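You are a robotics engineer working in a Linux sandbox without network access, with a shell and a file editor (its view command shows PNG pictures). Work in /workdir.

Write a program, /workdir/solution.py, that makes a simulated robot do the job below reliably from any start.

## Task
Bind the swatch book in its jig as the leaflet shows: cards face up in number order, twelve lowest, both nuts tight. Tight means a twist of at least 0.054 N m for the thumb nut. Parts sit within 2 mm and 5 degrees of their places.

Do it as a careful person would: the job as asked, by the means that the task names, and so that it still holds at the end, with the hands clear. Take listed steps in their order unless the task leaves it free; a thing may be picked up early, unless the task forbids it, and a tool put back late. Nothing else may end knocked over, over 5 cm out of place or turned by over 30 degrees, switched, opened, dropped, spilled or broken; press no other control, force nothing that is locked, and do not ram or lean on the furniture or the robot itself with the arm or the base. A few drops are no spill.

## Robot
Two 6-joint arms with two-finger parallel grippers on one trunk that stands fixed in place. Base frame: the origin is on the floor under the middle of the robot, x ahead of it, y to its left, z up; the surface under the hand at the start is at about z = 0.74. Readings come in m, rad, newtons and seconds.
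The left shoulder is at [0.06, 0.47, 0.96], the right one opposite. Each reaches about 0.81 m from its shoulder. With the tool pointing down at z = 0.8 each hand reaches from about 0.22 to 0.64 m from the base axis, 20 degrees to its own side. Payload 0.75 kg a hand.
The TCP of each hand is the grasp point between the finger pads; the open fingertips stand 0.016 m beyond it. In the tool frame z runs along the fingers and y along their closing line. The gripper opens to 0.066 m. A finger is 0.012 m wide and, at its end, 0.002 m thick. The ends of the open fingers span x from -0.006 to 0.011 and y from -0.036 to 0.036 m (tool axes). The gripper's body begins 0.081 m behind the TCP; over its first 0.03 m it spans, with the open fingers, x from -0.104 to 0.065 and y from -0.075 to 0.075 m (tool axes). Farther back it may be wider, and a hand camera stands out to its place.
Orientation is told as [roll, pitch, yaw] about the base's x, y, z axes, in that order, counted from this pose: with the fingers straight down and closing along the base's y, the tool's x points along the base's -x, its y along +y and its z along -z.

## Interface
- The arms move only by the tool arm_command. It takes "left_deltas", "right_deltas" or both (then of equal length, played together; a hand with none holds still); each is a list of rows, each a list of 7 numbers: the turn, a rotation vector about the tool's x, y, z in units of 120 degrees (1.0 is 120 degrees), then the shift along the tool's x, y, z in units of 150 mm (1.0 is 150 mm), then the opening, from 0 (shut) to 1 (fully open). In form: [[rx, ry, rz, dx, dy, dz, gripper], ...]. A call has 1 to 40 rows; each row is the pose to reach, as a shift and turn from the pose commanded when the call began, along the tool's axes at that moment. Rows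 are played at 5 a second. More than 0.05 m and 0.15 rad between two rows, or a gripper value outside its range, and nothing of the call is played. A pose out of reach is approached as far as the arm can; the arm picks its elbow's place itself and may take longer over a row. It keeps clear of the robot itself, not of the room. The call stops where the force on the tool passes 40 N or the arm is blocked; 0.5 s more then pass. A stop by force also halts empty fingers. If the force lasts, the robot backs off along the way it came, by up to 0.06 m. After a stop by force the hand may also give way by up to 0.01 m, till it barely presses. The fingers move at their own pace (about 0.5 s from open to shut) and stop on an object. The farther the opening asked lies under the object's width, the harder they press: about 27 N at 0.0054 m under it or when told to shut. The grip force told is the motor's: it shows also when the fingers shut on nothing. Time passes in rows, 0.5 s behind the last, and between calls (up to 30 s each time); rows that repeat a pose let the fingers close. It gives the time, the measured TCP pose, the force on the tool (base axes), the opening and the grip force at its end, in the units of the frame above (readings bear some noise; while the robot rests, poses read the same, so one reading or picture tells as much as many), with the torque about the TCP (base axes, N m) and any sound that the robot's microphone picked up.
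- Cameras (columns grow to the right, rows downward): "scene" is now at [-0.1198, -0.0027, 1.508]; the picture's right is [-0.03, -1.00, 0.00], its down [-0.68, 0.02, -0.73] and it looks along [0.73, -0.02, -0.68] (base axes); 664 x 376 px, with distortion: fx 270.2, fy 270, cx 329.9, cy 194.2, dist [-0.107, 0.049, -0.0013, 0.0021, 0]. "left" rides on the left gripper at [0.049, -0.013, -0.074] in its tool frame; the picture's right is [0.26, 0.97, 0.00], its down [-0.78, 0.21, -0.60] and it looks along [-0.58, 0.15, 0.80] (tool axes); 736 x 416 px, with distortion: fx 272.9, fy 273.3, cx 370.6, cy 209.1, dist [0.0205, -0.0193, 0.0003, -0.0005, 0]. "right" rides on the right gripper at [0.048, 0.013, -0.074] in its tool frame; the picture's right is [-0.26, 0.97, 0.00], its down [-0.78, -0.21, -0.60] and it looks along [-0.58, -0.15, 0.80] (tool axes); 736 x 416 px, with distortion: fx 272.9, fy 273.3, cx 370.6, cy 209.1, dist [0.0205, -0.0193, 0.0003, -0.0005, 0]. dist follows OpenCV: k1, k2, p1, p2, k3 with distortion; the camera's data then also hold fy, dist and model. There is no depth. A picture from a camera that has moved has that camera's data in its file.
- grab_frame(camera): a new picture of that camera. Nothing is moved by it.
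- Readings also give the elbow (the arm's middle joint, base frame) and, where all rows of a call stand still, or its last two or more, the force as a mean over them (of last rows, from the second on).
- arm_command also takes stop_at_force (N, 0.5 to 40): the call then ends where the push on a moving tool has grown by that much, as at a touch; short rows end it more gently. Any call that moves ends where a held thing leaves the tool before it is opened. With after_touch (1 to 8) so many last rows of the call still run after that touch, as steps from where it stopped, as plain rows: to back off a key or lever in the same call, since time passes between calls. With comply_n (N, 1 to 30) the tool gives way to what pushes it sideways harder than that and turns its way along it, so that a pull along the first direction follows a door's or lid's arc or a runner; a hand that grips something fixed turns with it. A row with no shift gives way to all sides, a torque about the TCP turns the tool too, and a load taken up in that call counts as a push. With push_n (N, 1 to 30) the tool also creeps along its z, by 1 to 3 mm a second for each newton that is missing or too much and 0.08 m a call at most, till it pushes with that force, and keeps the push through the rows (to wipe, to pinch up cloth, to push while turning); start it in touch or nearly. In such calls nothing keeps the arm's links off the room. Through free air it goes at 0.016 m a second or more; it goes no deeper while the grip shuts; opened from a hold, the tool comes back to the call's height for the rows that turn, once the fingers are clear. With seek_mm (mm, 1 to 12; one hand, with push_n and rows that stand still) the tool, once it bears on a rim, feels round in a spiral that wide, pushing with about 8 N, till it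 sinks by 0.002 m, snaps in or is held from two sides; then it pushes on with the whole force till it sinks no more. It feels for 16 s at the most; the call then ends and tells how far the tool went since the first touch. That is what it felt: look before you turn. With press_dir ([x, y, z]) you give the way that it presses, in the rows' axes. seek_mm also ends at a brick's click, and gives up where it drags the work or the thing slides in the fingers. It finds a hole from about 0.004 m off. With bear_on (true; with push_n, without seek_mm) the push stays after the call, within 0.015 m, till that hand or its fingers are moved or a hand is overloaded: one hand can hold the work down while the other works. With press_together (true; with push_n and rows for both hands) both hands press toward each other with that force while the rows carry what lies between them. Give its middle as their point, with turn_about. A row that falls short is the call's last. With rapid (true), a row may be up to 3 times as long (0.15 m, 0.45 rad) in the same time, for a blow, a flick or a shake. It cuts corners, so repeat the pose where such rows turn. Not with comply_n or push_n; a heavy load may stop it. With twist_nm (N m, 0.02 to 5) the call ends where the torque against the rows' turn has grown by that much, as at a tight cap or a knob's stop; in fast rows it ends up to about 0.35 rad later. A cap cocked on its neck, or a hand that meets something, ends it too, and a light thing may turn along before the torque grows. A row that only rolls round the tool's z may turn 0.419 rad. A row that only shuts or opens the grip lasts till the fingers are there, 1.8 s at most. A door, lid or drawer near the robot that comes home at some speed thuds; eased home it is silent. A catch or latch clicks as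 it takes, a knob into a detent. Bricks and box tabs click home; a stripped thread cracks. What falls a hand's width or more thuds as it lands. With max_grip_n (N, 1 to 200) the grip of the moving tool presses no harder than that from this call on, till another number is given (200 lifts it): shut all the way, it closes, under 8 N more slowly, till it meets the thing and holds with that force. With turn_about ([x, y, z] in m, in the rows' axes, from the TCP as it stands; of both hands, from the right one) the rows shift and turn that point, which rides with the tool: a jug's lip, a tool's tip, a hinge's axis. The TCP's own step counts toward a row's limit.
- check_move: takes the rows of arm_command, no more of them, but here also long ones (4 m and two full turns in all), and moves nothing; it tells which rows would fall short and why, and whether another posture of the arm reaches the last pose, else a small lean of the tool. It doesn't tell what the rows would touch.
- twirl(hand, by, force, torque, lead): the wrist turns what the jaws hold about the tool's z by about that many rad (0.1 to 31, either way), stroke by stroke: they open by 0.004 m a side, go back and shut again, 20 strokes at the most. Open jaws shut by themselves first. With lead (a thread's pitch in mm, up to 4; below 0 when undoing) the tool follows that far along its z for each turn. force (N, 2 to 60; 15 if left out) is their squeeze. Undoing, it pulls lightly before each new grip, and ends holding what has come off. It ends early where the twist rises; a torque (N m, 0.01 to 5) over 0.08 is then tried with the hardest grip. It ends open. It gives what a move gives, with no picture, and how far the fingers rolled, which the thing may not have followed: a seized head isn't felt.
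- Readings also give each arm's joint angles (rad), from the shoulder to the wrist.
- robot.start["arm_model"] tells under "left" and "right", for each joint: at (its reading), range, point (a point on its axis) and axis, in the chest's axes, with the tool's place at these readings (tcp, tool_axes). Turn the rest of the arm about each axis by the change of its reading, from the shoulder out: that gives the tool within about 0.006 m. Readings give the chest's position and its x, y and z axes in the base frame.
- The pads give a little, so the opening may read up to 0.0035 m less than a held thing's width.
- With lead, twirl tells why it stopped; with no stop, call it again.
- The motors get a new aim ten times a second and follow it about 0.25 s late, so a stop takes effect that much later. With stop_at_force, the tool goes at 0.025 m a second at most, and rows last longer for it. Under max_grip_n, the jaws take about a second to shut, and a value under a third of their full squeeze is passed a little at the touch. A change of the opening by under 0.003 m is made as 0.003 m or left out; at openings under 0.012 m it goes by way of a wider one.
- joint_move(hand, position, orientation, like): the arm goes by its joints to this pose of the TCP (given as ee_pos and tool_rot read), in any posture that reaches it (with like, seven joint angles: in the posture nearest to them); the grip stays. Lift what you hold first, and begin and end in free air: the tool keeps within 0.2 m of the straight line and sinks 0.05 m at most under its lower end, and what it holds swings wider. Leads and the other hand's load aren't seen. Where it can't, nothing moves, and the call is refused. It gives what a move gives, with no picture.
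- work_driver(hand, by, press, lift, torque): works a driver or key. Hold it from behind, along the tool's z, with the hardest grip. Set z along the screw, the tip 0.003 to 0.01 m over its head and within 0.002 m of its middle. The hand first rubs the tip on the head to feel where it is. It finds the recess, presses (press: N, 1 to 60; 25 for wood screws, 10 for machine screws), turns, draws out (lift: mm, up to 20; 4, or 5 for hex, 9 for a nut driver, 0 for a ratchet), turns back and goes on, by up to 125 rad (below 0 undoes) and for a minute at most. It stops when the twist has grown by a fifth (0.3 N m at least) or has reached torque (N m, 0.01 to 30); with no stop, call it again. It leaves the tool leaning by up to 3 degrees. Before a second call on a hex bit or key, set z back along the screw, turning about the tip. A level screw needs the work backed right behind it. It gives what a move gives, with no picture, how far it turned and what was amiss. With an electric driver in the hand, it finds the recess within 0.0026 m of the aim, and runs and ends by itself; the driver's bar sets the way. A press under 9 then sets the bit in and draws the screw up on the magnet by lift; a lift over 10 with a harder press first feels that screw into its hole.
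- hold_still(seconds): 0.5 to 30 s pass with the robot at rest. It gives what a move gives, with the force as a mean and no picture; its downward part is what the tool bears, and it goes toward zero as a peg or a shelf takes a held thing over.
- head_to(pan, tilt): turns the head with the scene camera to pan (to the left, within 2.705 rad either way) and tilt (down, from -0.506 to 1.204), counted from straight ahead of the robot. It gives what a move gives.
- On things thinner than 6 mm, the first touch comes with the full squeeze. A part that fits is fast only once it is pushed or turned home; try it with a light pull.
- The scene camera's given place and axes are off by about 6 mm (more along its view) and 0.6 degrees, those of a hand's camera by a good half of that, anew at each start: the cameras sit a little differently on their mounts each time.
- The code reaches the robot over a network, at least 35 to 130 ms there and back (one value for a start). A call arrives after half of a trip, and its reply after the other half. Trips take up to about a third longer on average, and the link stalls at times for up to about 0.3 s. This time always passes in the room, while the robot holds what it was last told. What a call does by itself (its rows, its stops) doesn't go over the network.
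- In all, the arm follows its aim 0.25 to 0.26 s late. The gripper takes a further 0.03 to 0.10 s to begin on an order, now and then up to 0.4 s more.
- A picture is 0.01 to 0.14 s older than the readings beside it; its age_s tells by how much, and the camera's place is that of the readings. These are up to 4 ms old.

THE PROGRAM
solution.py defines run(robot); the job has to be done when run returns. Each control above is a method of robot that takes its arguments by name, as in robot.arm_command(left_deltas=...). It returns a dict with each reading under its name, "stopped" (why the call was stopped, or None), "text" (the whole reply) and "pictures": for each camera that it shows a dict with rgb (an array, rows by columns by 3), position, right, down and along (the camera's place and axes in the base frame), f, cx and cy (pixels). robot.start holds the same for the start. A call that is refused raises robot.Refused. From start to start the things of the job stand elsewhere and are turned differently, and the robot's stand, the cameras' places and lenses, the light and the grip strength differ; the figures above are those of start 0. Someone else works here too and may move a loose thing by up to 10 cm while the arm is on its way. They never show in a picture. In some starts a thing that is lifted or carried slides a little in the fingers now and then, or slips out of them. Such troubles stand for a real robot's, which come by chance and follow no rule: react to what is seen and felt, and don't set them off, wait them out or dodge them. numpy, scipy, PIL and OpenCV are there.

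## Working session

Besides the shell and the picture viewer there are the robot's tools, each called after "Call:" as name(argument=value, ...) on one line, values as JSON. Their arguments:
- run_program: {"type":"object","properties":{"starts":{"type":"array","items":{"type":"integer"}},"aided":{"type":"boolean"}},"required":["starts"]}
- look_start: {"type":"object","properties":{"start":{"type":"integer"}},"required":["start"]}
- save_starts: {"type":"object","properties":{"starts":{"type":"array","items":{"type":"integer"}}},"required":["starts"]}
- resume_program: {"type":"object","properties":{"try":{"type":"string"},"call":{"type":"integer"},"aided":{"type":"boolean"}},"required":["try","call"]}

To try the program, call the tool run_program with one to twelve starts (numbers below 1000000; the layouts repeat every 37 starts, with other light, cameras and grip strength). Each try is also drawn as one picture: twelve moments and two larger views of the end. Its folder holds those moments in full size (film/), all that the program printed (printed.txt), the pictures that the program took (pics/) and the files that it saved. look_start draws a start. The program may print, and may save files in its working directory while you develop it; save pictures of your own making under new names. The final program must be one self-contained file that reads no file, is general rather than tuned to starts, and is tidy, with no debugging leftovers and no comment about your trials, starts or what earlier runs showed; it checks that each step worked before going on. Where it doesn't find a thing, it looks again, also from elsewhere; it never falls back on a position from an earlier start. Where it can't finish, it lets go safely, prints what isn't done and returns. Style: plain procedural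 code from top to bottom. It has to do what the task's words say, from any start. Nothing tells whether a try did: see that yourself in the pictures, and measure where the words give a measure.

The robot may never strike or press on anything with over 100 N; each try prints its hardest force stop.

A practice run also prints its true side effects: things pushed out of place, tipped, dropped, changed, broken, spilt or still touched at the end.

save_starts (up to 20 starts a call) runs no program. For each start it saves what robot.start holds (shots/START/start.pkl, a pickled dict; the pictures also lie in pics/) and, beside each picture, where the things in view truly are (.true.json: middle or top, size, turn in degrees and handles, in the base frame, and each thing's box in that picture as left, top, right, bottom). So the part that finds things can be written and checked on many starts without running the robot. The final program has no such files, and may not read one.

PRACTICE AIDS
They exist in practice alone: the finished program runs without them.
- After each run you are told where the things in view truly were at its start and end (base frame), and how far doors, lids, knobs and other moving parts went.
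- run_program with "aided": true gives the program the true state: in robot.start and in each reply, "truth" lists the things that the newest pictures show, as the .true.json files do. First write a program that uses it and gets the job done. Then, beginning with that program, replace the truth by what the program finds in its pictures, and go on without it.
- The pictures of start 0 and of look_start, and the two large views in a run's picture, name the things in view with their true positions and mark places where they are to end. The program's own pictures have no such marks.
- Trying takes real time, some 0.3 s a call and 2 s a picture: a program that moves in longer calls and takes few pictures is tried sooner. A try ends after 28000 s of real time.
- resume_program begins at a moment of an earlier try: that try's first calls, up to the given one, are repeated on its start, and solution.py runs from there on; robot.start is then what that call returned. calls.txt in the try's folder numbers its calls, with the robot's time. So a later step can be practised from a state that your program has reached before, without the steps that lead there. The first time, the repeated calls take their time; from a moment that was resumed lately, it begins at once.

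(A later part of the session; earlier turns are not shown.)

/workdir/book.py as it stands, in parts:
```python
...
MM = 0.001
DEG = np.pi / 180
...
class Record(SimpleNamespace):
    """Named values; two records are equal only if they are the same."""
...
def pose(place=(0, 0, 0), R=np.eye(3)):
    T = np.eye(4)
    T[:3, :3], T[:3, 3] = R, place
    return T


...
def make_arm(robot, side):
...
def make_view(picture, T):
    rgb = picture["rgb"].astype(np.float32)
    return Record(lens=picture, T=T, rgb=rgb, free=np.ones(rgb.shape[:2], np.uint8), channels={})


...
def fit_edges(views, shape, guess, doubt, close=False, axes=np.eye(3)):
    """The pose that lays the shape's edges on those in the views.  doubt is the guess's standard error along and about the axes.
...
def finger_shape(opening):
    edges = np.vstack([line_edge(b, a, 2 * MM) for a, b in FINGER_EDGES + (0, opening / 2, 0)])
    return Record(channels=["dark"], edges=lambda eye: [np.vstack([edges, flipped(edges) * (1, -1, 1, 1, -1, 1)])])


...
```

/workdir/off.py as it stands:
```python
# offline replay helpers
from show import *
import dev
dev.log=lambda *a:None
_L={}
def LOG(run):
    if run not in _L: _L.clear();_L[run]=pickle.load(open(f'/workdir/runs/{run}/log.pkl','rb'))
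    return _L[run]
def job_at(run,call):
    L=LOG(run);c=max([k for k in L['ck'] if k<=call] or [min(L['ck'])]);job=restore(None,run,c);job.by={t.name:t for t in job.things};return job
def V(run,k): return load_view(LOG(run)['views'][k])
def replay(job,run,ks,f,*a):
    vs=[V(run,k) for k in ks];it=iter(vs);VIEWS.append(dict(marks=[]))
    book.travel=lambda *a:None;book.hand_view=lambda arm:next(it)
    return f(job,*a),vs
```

Call:
run_program(starts=[147,123,140,142,112,136,143,135], aided=true)

```text
start 147: the program ran to its end; ended at 6 s after 4 calls; force stops 0; side effects: none; picture: runs/035_start147/film.png
truly, at the start (base frame, m): binding jig middle [0.485, 0.06, 0.757], turned -90.0 degrees; back cover middle [0.67, -0.249, 0.774], turned 14.0 degrees; lemon yellow swatch card middle [0.528, 0.288, 0.755], turned -91.0 degrees; ochre swatch card middle [0.429, -0.14, 0.755], turned -90.0 degrees; orange swatch card middle [0.366, 0.44, 0.755], turned -91.0 degrees; scarlet swatch card middle [0.61, 0.287, 0.755], turned -91.0 degrees; rose swatch card middle [0.511, -0.29, 0.755], turned -90.0 degrees; violet swatch card middle [0.448, 0.439, 0.755], turned -91.0 degrees; ultramarine swatch card middle [0.429, -0.29, 0.755], turned -90.0 degrees; turquoise swatch card middle [0.53, 0.438, 0.755], turned -91.0 degrees; sap green swatch card middle [0.364, 0.29, 0.755], turned -91.0 degrees; burnt sienna swatch card middle [0.511, -0.14, 0.755], turned -90.0 degrees; slate grey swatch card middle [0.612, 0.437, 0.755], turned -91.0 degrees; lamp black swatch card middle [0.446, 0.289, 0.755], turned -91.0 degrees; front cover middle [0.593, -0.14, 0.755], turned -90.0 degrees; spine bar middle [0.618, -0.057, 0.745], turned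 84.0 degrees
truly, at the end (base frame, m): binding jig middle [0.485, 0.06, 0.757], turned -90.0 degrees; back cover middle [0.67, -0.249, 0.774], turned 14.0 degrees; lemon yellow swatch card middle [0.528, 0.288, 0.755], turned -91.0 degrees; ochre swatch card middle [0.429, -0.14, 0.755], turned -90.0 degrees; orange swatch card middle [0.366, 0.44, 0.755], turned -91.0 degrees; scarlet swatch card middle [0.61, 0.287, 0.755], turned -91.0 degrees; rose swatch card middle [0.511, -0.29, 0.755], turned -90.0 degrees; violet swatch card middle [0.448, 0.439, 0.755], turned -91.0 degrees; ultramarine swatch card middle [0.429, -0.29, 0.755], turned -90.0 degrees; turquoise swatch card middle [0.53, 0.438, 0.755], turned -91.0 degrees; sap green swatch card middle [0.364, 0.29, 0.755], turned -91.0 degrees; burnt sienna swatch card middle [0.511, -0.14, 0.755], turned -90.0 degrees; slate grey swatch card middle [0.612, 0.437, 0.755], turned -91.0 degrees; lamp black swatch card middle [0.446, 0.289, 0.755], turned -91.0 degrees; front cover middle [0.593, -0.14, 0.755], turned -90.0 degrees; spine bar middle [0.618, -0.057, 0.745], turned 84.0 degrees
the left camera does not show its fingers; trying again
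book.Trouble: the left camera does not show its fingers

start 123: the program ran to its end; ended at 593 s after 338 calls; force stops 0; side effects: none; picture: runs/035_start123/film.png
truly, at the start (base frame, m): binding jig middle [0.535, -0.09, 0.757], turned -90.0 degrees; back cover middle [0.742, -0.407, 0.77], turned -160.0 degrees; lemon yellow swatch card middle [0.557, 0.136, 0.755], turned -95.0 degrees; ochre swatch card middle [0.49, -0.268, 0.755], turned -91.0 degrees; orange swatch card middle [0.407, 0.3, 0.755], turned -95.0 degrees; scarlet swatch card middle [0.639, 0.128, 0.755], turned -95.0 degrees; rose swatch card middle [0.569, -0.419, 0.755], turned -91.0 degrees; violet swatch card middle [0.489, 0.292, 0.755], turned -95.0 degrees; ultramarine swatch card middle [0.487, -0.418, 0.755], turned -91.0 degrees; turquoise swatch card middle [0.57, 0.285, 0.755], turned -95.0 degrees; sap green swatch card middle [0.394, 0.15, 0.755], turned -95.0 degrees; burnt sienna swatch card middle [0.572, -0.269, 0.755], turned -91.0 degrees; slate grey swatch card middle [0.652, 0.278, 0.755], turned -95.0 degrees; lamp black swatch card middle [0.475, 0.143, 0.755], turned -95.0 degrees; front cover middle [0.654, -0.271, 0.755], turned -91.0 degrees; spine bar middle [0.428, 0.041, 0.742], turned 164.0 degrees
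truly, at the end (base frame, m): binding jig middle [0.535, -0.09, 0.757], turned -90.0 degrees; back cover middle [0.742, -0.407, 0.77], turned -160.0 degrees; lemon yellow swatch card middle [0.557, 0.136, 0.755], turned -95.0 degrees; ochre swatch card middle [0.49, -0.268, 0.755], turned -91.0 degrees; orange swatch card middle [0.407, 0.3, 0.755], turned -95.0 degrees; scarlet swatch card middle [0.639, 0.128, 0.755], turned -95.0 degrees; rose swatch card middle [0.569, -0.419, 0.755], turned -91.0 degrees; violet swatch card middle [0.489, 0.292, 0.755], turned -95.0 degrees; ultramarine swatch card middle [0.487, -0.418, 0.755], turned -91.0 degrees; turquoise swatch card middle [0.57, 0.285, 0.755], turned -95.0 degrees; sap green swatch card middle [0.394, 0.15, 0.755], turned -95.0 degrees; burnt sienna swatch card middle [0.572, -0.269, 0.755], turned -91.0 degrees; slate grey swatch card middle [0.652, 0.278, 0.755], turned -95.0 degrees; lamp black swatch card middle [0.475, 0.143, 0.755], turned -95.0 degrees; front cover middle [0.654, -0.271, 0.755], turned -91.0 degrees; spine bar middle [0.428, 0.041, 0.742], turned 164.0 degrees
not found: jig; trying again
book.Lost: not found: jig

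start 140: the program ran to its end; ended at 589 s after 324 calls; force stops 0; side effects: none; picture: runs/035_start140/film.png
truly, at the start (base frame, m): binding jig middle [0.535, -0.04, 0.757], turned -90.0 degrees; back cover middle [0.69, -0.458, 0.772], turned -144.0 degrees; lemon yellow swatch card middle [0.545, 0.161, 0.755], turned -93.0 degrees; ochre swatch card middle [0.479, -0.24, 0.755], turned -90.0 degrees; orange swatch card middle [0.388, 0.319, 0.755], turned -93.0 degrees; scarlet swatch card middle [0.627, 0.157, 0.755], turned -93.0 degrees; rose swatch card middle [0.561, -0.39, 0.755], turned -90.0 degrees; violet swatch card middle [0.47, 0.315, 0.755], turned -93.0 degrees; ultramarine swatch card middle [0.479, -0.39, 0.755], turned -90.0 degrees; turquoise swatch card middle [0.552, 0.311, 0.755], turned -93.0 degrees; sap green swatch card middle [0.381, 0.17, 0.755], turned -93.0 degrees; burnt sienna swatch card middle [0.561, -0.24, 0.755], turned -90.0 degrees; slate grey swatch card middle [0.634, 0.307, 0.755], turned -93.0 degrees; lamp black swatch card middle [0.463, 0.165, 0.755], turned -93.0 degrees; front cover middle [0.643, -0.24, 0.755], turned -90.0 degrees; spine bar middle [0.391, -0.196, 0.748], turned -80.0 degrees
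truly, at the end (base frame, m): binding jig middle [0.549, -0.026, 0.757], turned -88.0 degrees; back cover middle [0.548, -0.026, 0.795], turned -88.0 degrees; lemon yellow swatch card middle [0.545, 0.161, 0.755], turned -93.0 degrees; ochre swatch card middle [0.479, -0.238, 0.755], turned -90.0 degrees; orange swatch card middle [0.388, 0.319, 0.755], turned -93.0 degrees; scarlet swatch card middle [0.627, 0.157, 0.755], turned -93.0 degrees; rose swatch card middle [0.561, -0.389, 0.755], turned -90.0 degrees; violet swatch card middle [0.47, 0.315, 0.755], turned -93.0 degrees; ultramarine swatch card middle [0.479, -0.388, 0.755], turned -90.0 degrees; turquoise swatch card middle [0.552, 0.311, 0.755], turned -93.0 degrees; sap green swatch card middle [0.381, 0.17, 0.755], turned -93.0 degrees; burnt sienna swatch card middle [0.561, -0.239, 0.755], turned -90.0 degrees; slate grey swatch card middle [0.634, 0.307, 0.755], turned -93.0 degrees; lamp black swatch card middle [0.463, 0.165, 0.755], turned -93.0 degrees; front cover middle [0.643, -0.238, 0.755], turned -90.0 degrees; spine bar middle [0.39, -0.195, 0.748], turned -80.0 degrees
the hand does not show the back cover as it should; trying again
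DONE []

start 142: the program ran to its end; ended at 474 s after 273 calls; force stops 0; side effects: none; picture: runs/035_start142/film.png
truly, at the start (base frame, m): binding jig middle [0.535, -0.04, 0.757], turned -90.0 degrees; back cover middle [0.722, -0.399, 0.77], turned 171.0 degrees; lemon yellow swatch card middle [0.536, 0.142, 0.755], turned -90.0 degrees; ochre swatch card middle [0.48, -0.242, 0.755], turned -94.0 degrees; orange swatch card middle [0.372, 0.292, 0.755], turned -90.0 degrees; scarlet swatch card middle [0.618, 0.142, 0.755], turned -90.0 degrees; rose swatch card middle [0.55, -0.398, 0.755], turned -94.0 degrees; violet swatch card middle [0.454, 0.292, 0.755], turned -90.0 degrees; ultramarine swatch card middle [0.468, -0.392, 0.755], turned -94.0 degrees; turquoise swatch card middle [0.536, 0.292, 0.755], turned -90.0 degrees; sap green swatch card middle [0.372, 0.142, 0.755], turned -90.0 degrees; burnt sienna swatch card middle [0.561, -0.249, 0.755], turned -94.0 degrees; slate grey swatch card middle [0.618, 0.292, 0.755], turned -90.0 degrees; lamp black swatch card middle [0.454, 0.142, 0.755], turned -90.0 degrees; front cover middle [0.643, -0.255, 0.755], turned -94.0 degrees; spine bar middle [0.347, -0.303, 0.747], turned 146.0 degrees
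truly, at the end (base frame, m): binding jig middle [0.54, -0.034, 0.757], turned -90.0 degrees; back cover middle [0.539, -0.034, 0.795], turned -90.0 degrees; lemon yellow swatch card middle [0.536, 0.142, 0.755], turned -90.0 degrees; ochre swatch card middle [0.474, -0.238, 0.755], turned -95.0 degrees; orange swatch card middle [0.372, 0.292, 0.755], turned -90.0 degrees; scarlet swatch card middle [0.618, 0.142, 0.755], turned -90.0 degrees; rose swatch card middle [0.543, -0.395, 0.755], turned -95.0 degrees; violet swatch card middle [0.454, 0.292, 0.755], turned -90.0 degrees; ultramarine swatch card middle [0.461, -0.388, 0.755], turned -95.0 degrees; turquoise swatch card middle [0.536, 0.292, 0.755], turned -90.0 degrees; sap green swatch card middle [0.372, 0.142, 0.755], turned -90.0 degrees; burnt sienna swatch card middle [0.555, -0.245, 0.755], turned -95.0 degrees; slate grey swatch card middle [0.618, 0.292, 0.755], turned -90.0 degrees; lamp black swatch card middle [0.454, 0.142, 0.755], turned -90.0 degrees; front cover middle [0.637, -0.252, 0.755], turned -95.0 degrees; spine bar middle [0.371, -0.31, 0.748], turned 147.0 degrees
the back cover does not lie in its place; trying again
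DONE []

start 112: the program ran to its end; ended at 594 s after 343 calls; force stops 0; side effects: none; picture: runs/035_start112/film.png
truly, at the start (base frame, m): binding jig middle [0.485, 0.06, 0.757], turned -90.0 degrees; back cover middle [0.642, -0.308, 0.776], turned -175.0 degrees; lemon yellow swatch card middle [0.532, 0.253, 0.755], turned -90.0 degrees; ochre swatch card middle [0.429, -0.14, 0.755], turned -90.0 degrees; orange swatch card middle [0.368, 0.403, 0.755], turned -90.0 degrees; scarlet swatch card middle [0.614, 0.253, 0.755], turned -90.0 degrees; rose swatch card middle [0.511, -0.29, 0.755], turned -90.0 degrees; violet swatch card middle [0.45, 0.403, 0.755], turned -90.0 degrees; ultramarine swatch card middle [0.429, -0.29, 0.755], turned -90.0 degrees; turquoise swatch card middle [0.532, 0.403, 0.755], turned -90.0 degrees; sap green swatch card middle [0.368, 0.253, 0.755], turned -90.0 degrees; burnt sienna swatch card middle [0.511, -0.14, 0.755], turned -90.0 degrees; slate grey swatch card middle [0.614, 0.403, 0.755], turned -90.0 degrees; lamp black swatch card middle [0.45, 0.253, 0.755], turned -90.0 degrees; front cover middle [0.593, -0.14, 0.755], turned -90.0 degrees; spine bar middle [0.477, -0.138, 0.759], turned -31.0 degrees
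truly, at the end (base frame, m): binding jig middle [0.492, 0.06, 0.757], turned -90.0 degrees; back cover middle [0.492, 0.06, 0.795], turned -90.0 degrees; lemon yellow swatch card middle [0.532, 0.253, 0.755], turned -90.0 degrees; ochre swatch card middle [0.43, -0.139, 0.755], turned -90.0 degrees; orange swatch card middle [0.368, 0.403, 0.755], turned -90.0 degrees; scarlet swatch card middle [0.614, 0.253, 0.755], turned -90.0 degrees; rose swatch card middle [0.511, -0.289, 0.755], turned -90.0 degrees; violet swatch card middle [0.45, 0.403, 0.755], turned -90.0 degrees; ultramarine swatch card middle [0.429, -0.289, 0.755], turned -90.0 degrees; turquoise swatch card middle [0.532, 0.403, 0.755], turned -90.0 degrees; sap green swatch card middle [0.368, 0.253, 0.755], turned -90.0 degrees; burnt sienna swatch card middle [0.508, -0.14, 0.755], turned -90.0 degrees; slate grey swatch card middle [0.614, 0.403, 0.755], turned -90.0 degrees; lamp black swatch card middle [0.45, 0.253, 0.755], turned -90.0 degrees; front cover middle [0.594, -0.139, 0.755], turned -90.0 degrees; spine bar middle [0.341, -0.084, 0.748], turned -90.0 degrees
the left arm falls short; trying again
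the left arm falls short; trying again
DONE ['the left arm falls short']

start 136: the program ran to its end; ended at 682 s after 397 calls; force stops 0; side effects: none; picture: runs/035_start136/film.png
truly, at the start (base frame, m): binding jig middle [0.535, 0.01, 0.757], turned -90.0 degrees; back cover middle [0.677, -0.339, 0.781], turned -110.0 degrees; lemon yellow swatch card middle [0.549, 0.201, 0.755], turned -94.0 degrees; ochre swatch card middle [0.495, -0.19, 0.755], turned -89.0 degrees; orange swatch card middle [0.395, 0.362, 0.755], turned -94.0 degrees; scarlet swatch card middle [0.631, 0.195, 0.755], turned -94.0 degrees; rose swatch card middle [0.579, -0.339, 0.755], turned -89.0 degrees; violet swatch card middle [0.477, 0.356, 0.755], turned -94.0 degrees; ultramarine swatch card middle [0.497, -0.34, 0.755], turned -89.0 degrees; turquoise swatch card middle [0.559, 0.351, 0.755], turned -94.0 degrees; sap green swatch card middle [0.385, 0.212, 0.755], turned -94.0 degrees; burnt sienna swatch card middle [0.577, -0.189, 0.755], turned -89.0 degrees; slate grey swatch card middle [0.641, 0.345, 0.755], turned -94.0 degrees; lamp black swatch card middle [0.467, 0.207, 0.755], turned -94.0 degrees; front cover middle [0.659, -0.188, 0.755], turned -89.0 degrees; spine bar middle [0.499, -0.191, 0.759], turned -154.0 degrees
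truly, at the end (base frame, m): binding jig middle [0.532, 0.006, 0.757], turned -90.0 degrees; back cover middle [0.531, 0.006, 0.795], turned -90.0 degrees; lemon yellow swatch card middle [0.549, 0.201, 0.755], turned -94.0 degrees; ochre swatch card middle [0.514, -0.183, 0.755], turned -89.0 degrees; orange swatch card middle [0.395, 0.362, 0.755], turned -94.0 degrees; scarlet swatch card middle [0.631, 0.195, 0.755], turned -94.0 degrees; rose swatch card middle [0.596, -0.335, 0.755], turned -90.0 degrees; violet swatch card middle [0.477, 0.356, 0.755], turned -94.0 degrees; ultramarine swatch card middle [0.514, -0.336, 0.755], turned -90.0 degrees; turquoise swatch card middle [0.559, 0.351, 0.755], turned -94.0 degrees; sap green swatch card middle [0.385, 0.212, 0.755], turned -94.0 degrees; burnt sienna swatch card middle [0.595, -0.185, 0.755], turned -90.0 degrees; slate grey swatch card middle [0.641, 0.345, 0.755], turned -94.0 degrees; lamp black swatch card middle [0.467, 0.207, 0.755], turned -94.0 degrees; front cover middle [0.675, -0.186, 0.755], turned -89.0 degrees; spine bar middle [0.425, -0.277, 0.748], turned 91.0 degrees
the back cover is not where it was; trying again
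DONE []

start 143: the program ran to its end; ended at 557 s after 315 calls; force stops 0; side effects: none; picture: runs/035_start143/film.png
truly, at the start (base frame, m): binding jig middle [0.535, -0.04, 0.757], turned -90.0 degrees; back cover middle [0.718, -0.335, 0.775], turned 171.0 degrees; lemon yellow swatch card middle [0.562, 0.141, 0.755], turned -91.0 degrees; ochre swatch card middle [0.484, -0.231, 0.755], turned -90.0 degrees; orange swatch card middle [0.401, 0.295, 0.755], turned -91.0 degrees; scarlet swatch card middle [0.644, 0.14, 0.755], turned -91.0 degrees; rose swatch card middle [0.566, -0.381, 0.755], turned -90.0 degrees; violet swatch card middle [0.483, 0.293, 0.755], turned -91.0 degrees; ultramarine swatch card middle [0.484, -0.381, 0.755], turned -90.0 degrees; turquoise swatch card middle [0.565, 0.291, 0.755], turned -91.0 degrees; sap green swatch card middle [0.398, 0.145, 0.755], turned -91.0 degrees; burnt sienna swatch card middle [0.566, -0.231, 0.755], turned -90.0 degrees; slate grey swatch card middle [0.647, 0.29, 0.755], turned -91.0 degrees; lamp black swatch card middle [0.48, 0.143, 0.755], turned -91.0 degrees; front cover middle [0.648, -0.231, 0.755], turned -90.0 degrees; spine bar middle [0.512, -0.418, 0.759], turned 134.0 degrees
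truly, at the end (base frame, m): binding jig middle [0.546, -0.039, 0.757], turned -90.0 degrees; back cover middle [0.545, -0.039, 0.795], turned -90.0 degrees; lemon yellow swatch card middle [0.562, 0.141, 0.755], turned -91.0 degrees; ochre swatch card middle [0.487, -0.228, 0.755], turned -89.0 degrees; orange swatch card middle [0.401, 0.295, 0.755], turned -91.0 degrees; scarlet swatch card middle [0.644, 0.14, 0.755], turned -91.0 degrees; rose swatch card middle [0.569, -0.377, 0.755], turned -89.0 degrees; violet swatch card middle [0.483, 0.293, 0.755], turned -91.0 degrees; ultramarine swatch card middle [0.487, -0.38, 0.755], turned -91.0 degrees; turquoise swatch card middle [0.565, 0.291, 0.755], turned -91.0 degrees; sap green swatch card middle [0.398, 0.145, 0.755], turned -91.0 degrees; burnt sienna swatch card middle [0.568, -0.228, 0.755], turned -90.0 degrees; slate grey swatch card middle [0.647, 0.29, 0.755], turned -91.0 degrees; lamp black swatch card middle [0.48, 0.143, 0.755], turned -91.0 degrees; front cover middle [0.649, -0.228, 0.755], turned -90.0 degrees; spine bar middle [0.395, -0.364, 0.748], turned 90.0 degrees
DONE []

start 135: the program ran to its end; ended at 429 s after 250 calls; force stops 0; side effects: none; picture: runs/035_start135/film.png
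truly, at the start (base frame, m): binding jig middle [0.435, 0.01, 0.757], turned -90.0 degrees; back cover middle [0.575, -0.342, 0.777], turned 38.0 degrees; lemon yellow swatch card middle [0.456, 0.198, 0.755], turned -91.0 degrees; ochre swatch card middle [0.383, -0.183, 0.755], turned -92.0 degrees; orange swatch card middle [0.294, 0.351, 0.755], turned -91.0 degrees; scarlet swatch card middle [0.538, 0.197, 0.755], turned -91.0 degrees; rose swatch card middle [0.458, -0.336, 0.755], turned -92.0 degrees; violet swatch card middle [0.376, 0.35, 0.755], turned -91.0 degrees; ultramarine swatch card middle [0.376, -0.333, 0.755], turned -92.0 degrees; turquoise swatch card middle [0.458, 0.348, 0.755], turned -91.0 degrees; sap green swatch card middle [0.292, 0.201, 0.755], turned -91.0 degrees; burnt sienna swatch card middle [0.465, -0.186, 0.755], turned -92.0 degrees; slate grey swatch card middle [0.54, 0.347, 0.755], turned -91.0 degrees; lamp black swatch card middle [0.374, 0.2, 0.755], turned -91.0 degrees; front cover middle [0.547, -0.19, 0.755], turned -92.0 degrees; spine bar middle [0.572, -0.094, 0.745], turned 167.0 degrees
truly, at the end (base frame, m): binding jig middle [0.435, 0.01, 0.757], turned -90.0 degrees; back cover middle [0.435, 0.01, 0.795], turned -90.0 degrees; lemon yellow swatch card middle [0.456, 0.198, 0.755], turned -91.0 degrees; ochre swatch card middle [0.382, -0.182, 0.755], turned -92.0 degrees; orange swatch card middle [0.294, 0.351, 0.755], turned -91.0 degrees; scarlet swatch card middle [0.538, 0.197, 0.755], turned -91.0 degrees; rose swatch card middle [0.457, -0.336, 0.755], turned -92.0 degrees; violet swatch card middle [0.376, 0.35, 0.755], turned -91.0 degrees; ultramarine swatch card middle [0.376, -0.332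, 0.755], turned -92.0 degrees; turquoise swatch card middle [0.458, 0.348, 0.755], turned -91.0 degrees; sap green swatch card middle [0.292, 0.201, 0.755], turned -91.0 degrees; burnt sienna swatch card middle [0.466, -0.186, 0.755], turned -86.0 degrees; slate grey swatch card middle [0.54, 0.347, 0.755], turned -91.0 degrees; lamp black swatch card middle [0.374, 0.2, 0.755], turned -91.0 degrees; front cover middle [0.536, -0.192, 0.755], turned -94.0 degrees; spine bar middle [0.509, -0.103, 0.747], turned 161.0 degrees
DONE []
```

```bash
cd /workdir; grep "close jig" runs/035_start123/log.txt | cut -c1-110 | head; python show.py 035_start147 2 1 0 1 && cp pics/m.png pics/m1.png && python show.py 035_start123 2 1 26 27 28 29 && python - <<'E'
import cv2,numpy as np
cv2.imwrite('pics/m.png',np.vstack([cv2.imread('pics/m1.png'),cv2.imread('pics/m.png')]))
E
```

```text
[233 406s r351 v106] close jig 0.00 s0.50/0.50/0.67 [0.58 0.12 0.76]  true [535. -90.  17.] y90.0 t0
[244 424s r366 v111] close jig 0.00 s0.50/0.50/0.83 [ 0.54 -0.27  0.76]  true [535. -90.  17.] y90.0 t0
```

View /workdir/pics/m.png

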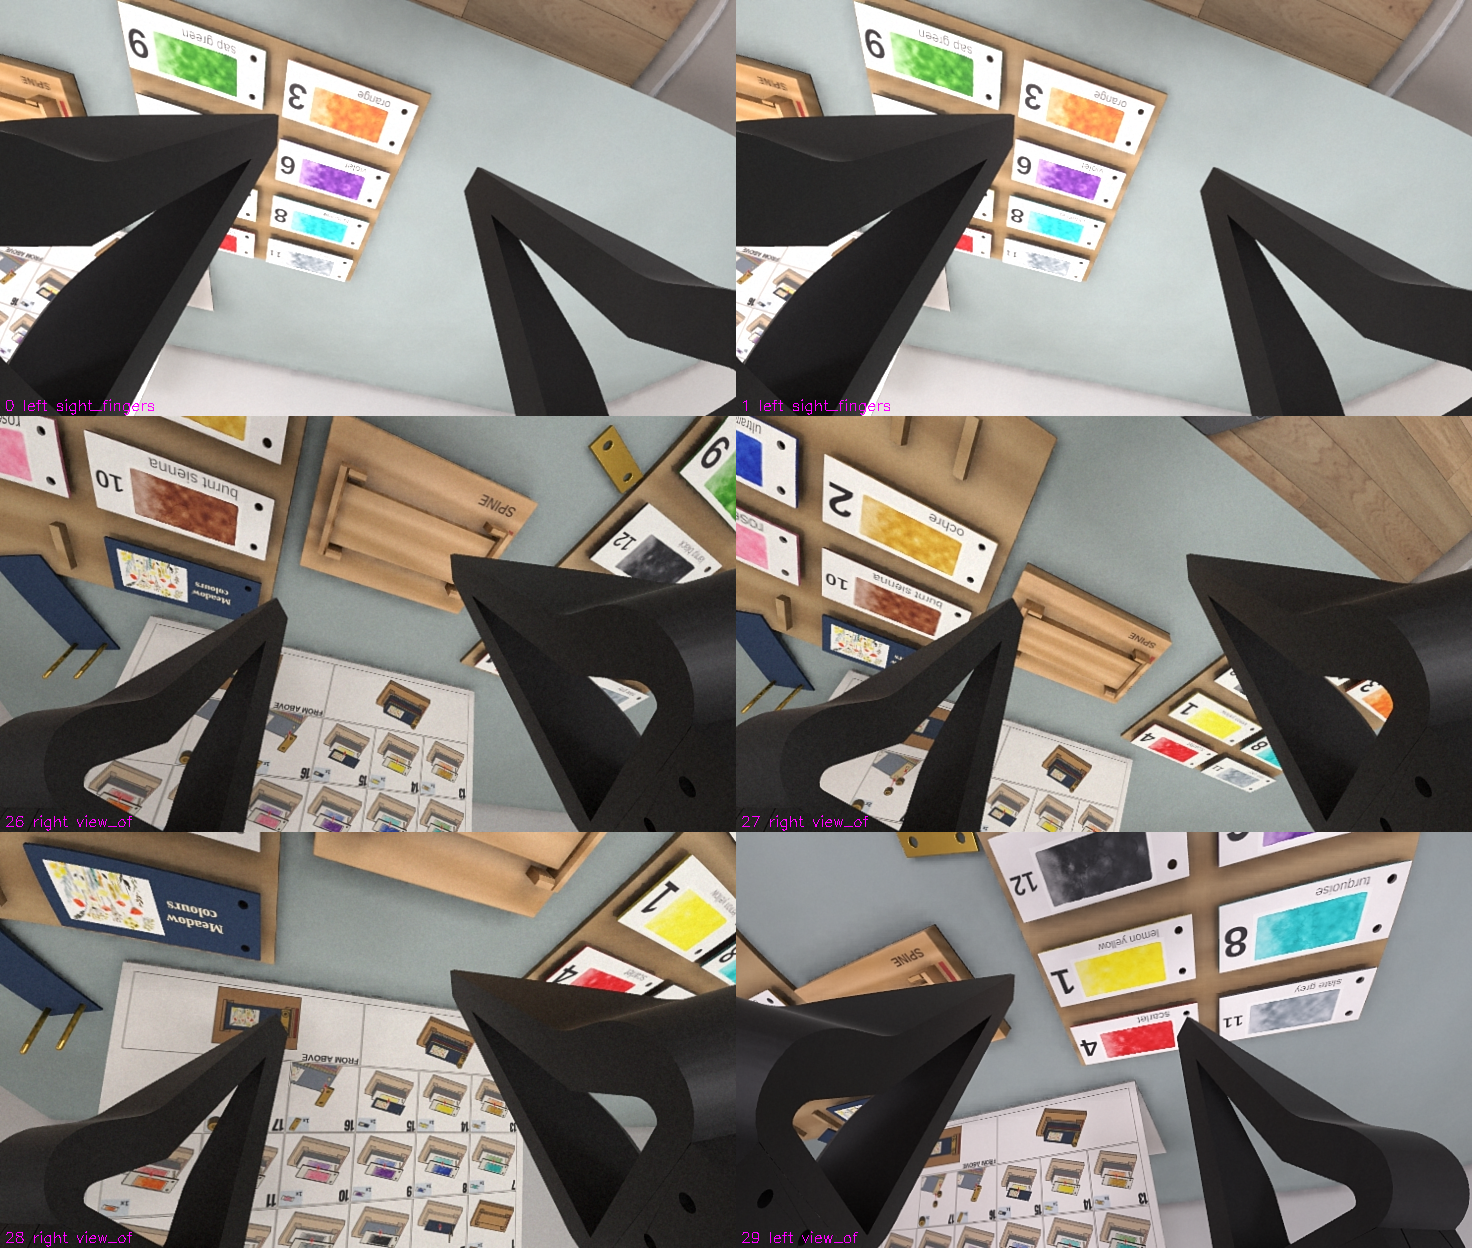

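```bash
cd /workdir && cat > t19.py <<'E'
from off import *
import glob
from book import finger_shape
def fingers(lens,mount,opening,shifts,doubt=4):
    view=make_view(lens,mount)
    return [fit_edges([view],finger_shape(opening),pose(np.array(s)*MM),[doubt*MM]*3+[0.25*DEG]*3,True) for s in shifts]
if __name__=='__main__':
  for p in sorted(glob.glob('shots/*/start.pkl'),key=lambda p:int(p.split('/')[1])):
    st=pickle.load(open(p,'rb'));out=[]
    for side in('left','right'):
        arm=make_arm(Record(start=st),side)
        a=max(fingers(st['pictures'][side],arm.nominal_mount,arm.opening,((0,0,0),(4,0,2),(-4,0,-2),(0,4,0),(0,-4,0))),key=lambda f:f.support)
        fs=fingers(st['pictures'][side],arm.nominal_mount,arm.opening,itertools.product((0,-6,6),repeat=3),6);b=max(fs,key=lambda f:f.support)
        out.append(f'{a.support:.2f} {b.support:.2f} n{sum(f.support>b.support-.05 for f in fs)} {(b.T[:3,3]*1e3).round(0)}')
    print(p.split('/')[1],*out)
E
python t19.py
```

```text
0 1.00 1.00 n4 [ 6.  0. -3.] 0.97 0.97 n4 [-1.  2.  2.]
1 1.00 1.00 n6 [-4. -1.  1.] 0.99 1.00 n6 [ 1.  3. -1.]
2 0.99 0.99 n5 [ 0. -1. -2.] 1.00 1.00 n6 [-4.  1.  6.]
3 1.00 1.00 n3 [-4.  0.  9.] 0.99 0.99 n6 [-1.  0. -2.]
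4 1.00 1.00 n6 [ 4.  1. -1.] 0.96 0.97 n5 [ 2.  2. -2.]
5 1.00 1.00 n5 [-3. -1.  1.] 0.99 0.99 n4 [ 2. -2. -5.]
6 0.99 0.99 n5 [ 2. -2. -5.] 0.99 1.00 n7 [-4. -4.  2.]
7 0.97 0.99 n4 [-2.  0.  0.] 1.00 1.00 n3 [2. 1. 3.]
8 1.00 1.00 n3 [-1.  1.  3.] 0.99 0.99 n7 [ 2. -2.  2.]
9 1.00 1.00 n7 [ 2. -2.  2.] 0.97 0.97 n3 [-0. -1. -2.]
10 1.00 1.00 n6 [-2.  1. -2.] 1.00 1.00 n9 [0. 1. 2.]
11 0.99 0.99 n3 [ 1.  1. -2.] 1.00 1.00 n5 [ 3. -0.  1.]
12 0.99 1.00 n5 [ 3. -1. -0.] 1.00 1.00 n5 [4. 2. 0.]
13 0.99 0.99 n5 [ 4. -4. -4.] 1.00 1.00 n7 [-2.  2. -2.]
14 1.00 1.00 n6 [ 1. -2. -5.] 1.00 1.00 n6 [ 3. -1.  1.]
15 0.99 0.99 n3 [ 1. -4. -6.] 0.97 0.97 n5 [ 2.  1. -0.]
16 1.00 1.00 n8 [-3.  3.  1.] 0.99 1.00 n8 [-6. -1.  5.]
17 1.00 1.00 n8 [ 1. -3.  0.] 0.96 0.96 n4 [ 2. -2.  3.]
18 0.99 0.99 n5 [ 7.  1. -2.] 1.00 1.00 n4 [ 2. -0.  3.]
19 1.00 1.00 n4 [ 2.  1. -4.] 1.00 1.00 n5 [-0.  2. -2.]
20 1.00 1.00 n4 [-2.  1.  1.] 1.00 1.00 n5 [-5. -5.  0.]
21 1.00 1.00 n7 [-1. -2.  1.] 0.70 1.00 n5 [ 5.  3. -5.]
22 1.00 1.00 n8 [-4. -1. -1.] 0.99 0.99 n5 [ 3. -2. -5.]
23 1.00 1.00 n7 [3. 1. 0.] 0.99 0.99 n4 [ 1. -1. -5.]
24 1.00 1.00 n7 [-1.  4.  4.] 0.99 0.99 n9 [-2. -1.  1.]
25 0.99 0.99 n7 [ 0. -2.  1.] 0.99 1.00 n7 [-3. -1.  7.]
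26 1.00 1.00 n5 [ 3. -1. -7.] 0.99 0.99 n5 [3. 1. 1.]
27 1.00 1.00 n7 [ 0.  3. -3.] 1.00 1.00 n5 [-3. -1. -0.]
28 1.00 1.00 n9 [-3.  2.  4.] 1.00 1.00 n7 [-2. -4.  2.]
29 1.00 1.00 n5 [ 1.  3. -2.] 1.00 1.00 n6 [-1.  3. -1.]
30 1.00 1.00 n5 [-7.  2.  2.] 0.97 0.97 n6 [-1. -5.  2.]
31 0.99 0.99 n5 [-2. -0.  5.] 1.00 1.00 n8 [2. 2. 2.]
32 0.99 0.99 n6 [-1.  2. -0.] 0.99 0.99 n6 [-3. -2. -0.]
33 0.99 0.99 n4 [ 3. -1. -1.] 1.00 1.00 n5 [-4.  4.  0.]
34 0.99 0.99 n5 [ 3.  1. -2.] 1.00 1.00 n5 [ 2. -1. -1.]
35 1.00 1.00 n7 [1. 5. 1.] 0.99 0.99 n6 [ 2. -4. -2.]
36 1.00 1.00 n7 [-5.  4.  1.] 1.00 1.00 n3 [-7.  1.  4.]
```

Call:
save_starts(starts=[147,200,201,202,203,204,205,206,207,208,209,210,211,212,213,214,215,216,217,218])

```text
shots/147: start.pkl, pics/000_scene.true.json, pics/000_right.true.json, pics/000_left.true.json
shots/200: start.pkl, pics/000_scene.true.json, pics/000_right.true.json, pics/000_left.true.json
shots/201: start.pkl, pics/000_scene.true.json, pics/000_right.true.json, pics/000_left.true.json
shots/202: start.pkl, pics/000_scene.true.json, pics/000_right.true.json, pics/000_left.true.json
shots/203: start.pkl, pics/000_scene.true.json, pics/000_right.true.json, pics/000_left.true.json
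shots/204: start.pkl, pics/000_scene.true.json, pics/000_right.true.json, pics/000_left.true.json
shots/205: start.pkl, pics/000_scene.true.json, pics/000_right.true.json, pics/000_left.true.json
shots/206: start.pkl, pics/000_scene.true.json, pics/000_right.true.json, pics/000_left.true.json
shots/207: start.pkl, pics/000_scene.true.json, pics/000_right.true.json, pics/000_left.true.json
shots/208: start.pkl, pics/000_scene.true.json, pics/000_right.true.json, pics/000_left.true.json
shots/209: start.pkl, pics/000_scene.true.json, pics/000_right.true.json, pics/000_left.true.json
shots/210: start.pkl, pics/000_scene.true.json, pics/000_right.true.json, pics/000_left.true.json
shots/211: start.pkl, pics/000_scene.true.json, pics/000_right.true.json, pics/000_left.true.json
shots/212: start.pkl, pics/000_scene.true.json, pics/000_right.true.json, pics/000_left.true.json
shots/213: start.pkl, pics/000_scene.true.json, pics/000_right.true.json, pics/000_left.true.json
shots/214: start.pkl, pics/000_scene.true.json, pics/000_right.true.json, pics/000_left.true.json
shots/215: start.pkl, pics/000_scene.true.json, pics/000_right.true.json, pics/000_left.true.json
shots/216: start.pkl, pics/000_scene.true.json, pics/000_right.true.json, pics/000_left.true.json
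shots/217: start.pkl, pics/000_scene.true.json, pics/000_right.true.json, pics/000_left.true.json
shots/218: start.pkl, pics/000_scene.true.json, pics/000_right.true.json, pics/000_left.true.json
```

```bash
cd /workdir; ls; wc -l src/*.py
```

```text
__pycache__
an1.py
an2.py
an3.py
an4.py
an5.py
an6.py
an7.py
an8.py
b36.py
bo.py
book.py
boxfit.py
build.sh
col.pkl
dev.py
dry.py
dry2.py
e1.py
e2.py
e3.py
e4.py
e5.py
e6.py
e7.py
e8.py
e9.py
ed.py
fing.pkl
fing.py
j1.py
l.sh
lay.py
lg.sh
ly.py
ly2.py
ly3.py
main_dev.py
main_log.py
mont.py
nd.py
nf.py
nf2.py
nf3.py
nf4.py
nf5.py
nr.pkl
nr.py
nr2.py
nz.py
off.py
pics
reach.py
rect.py
res.sh
runs
shots
show.py
solution.py
src
src_v1
src_v2
src_v3
src_v4
start0
t1.py
t10.py
t11.py
t12.py
t13.py
t14.py
t15.py
t16.py
t17.py
t18.py
t19.py
t2.py
t3.py
t4.py
t5.py
t6.py
t7.py
t8.py
t9.py
tab.py
tr.sh
vis.py
  103 src/a_head.py
  294 src/b_arm.py
  212 src/c_vision.py
  209 src/d_shapes.py
  119 src/e_survey.py
  246 src/f_find.py
  163 src/g_plan.py
  202 src/h_hand.py
  296 src/i_book.py
  205 src/j_job.py
 2049 total
```

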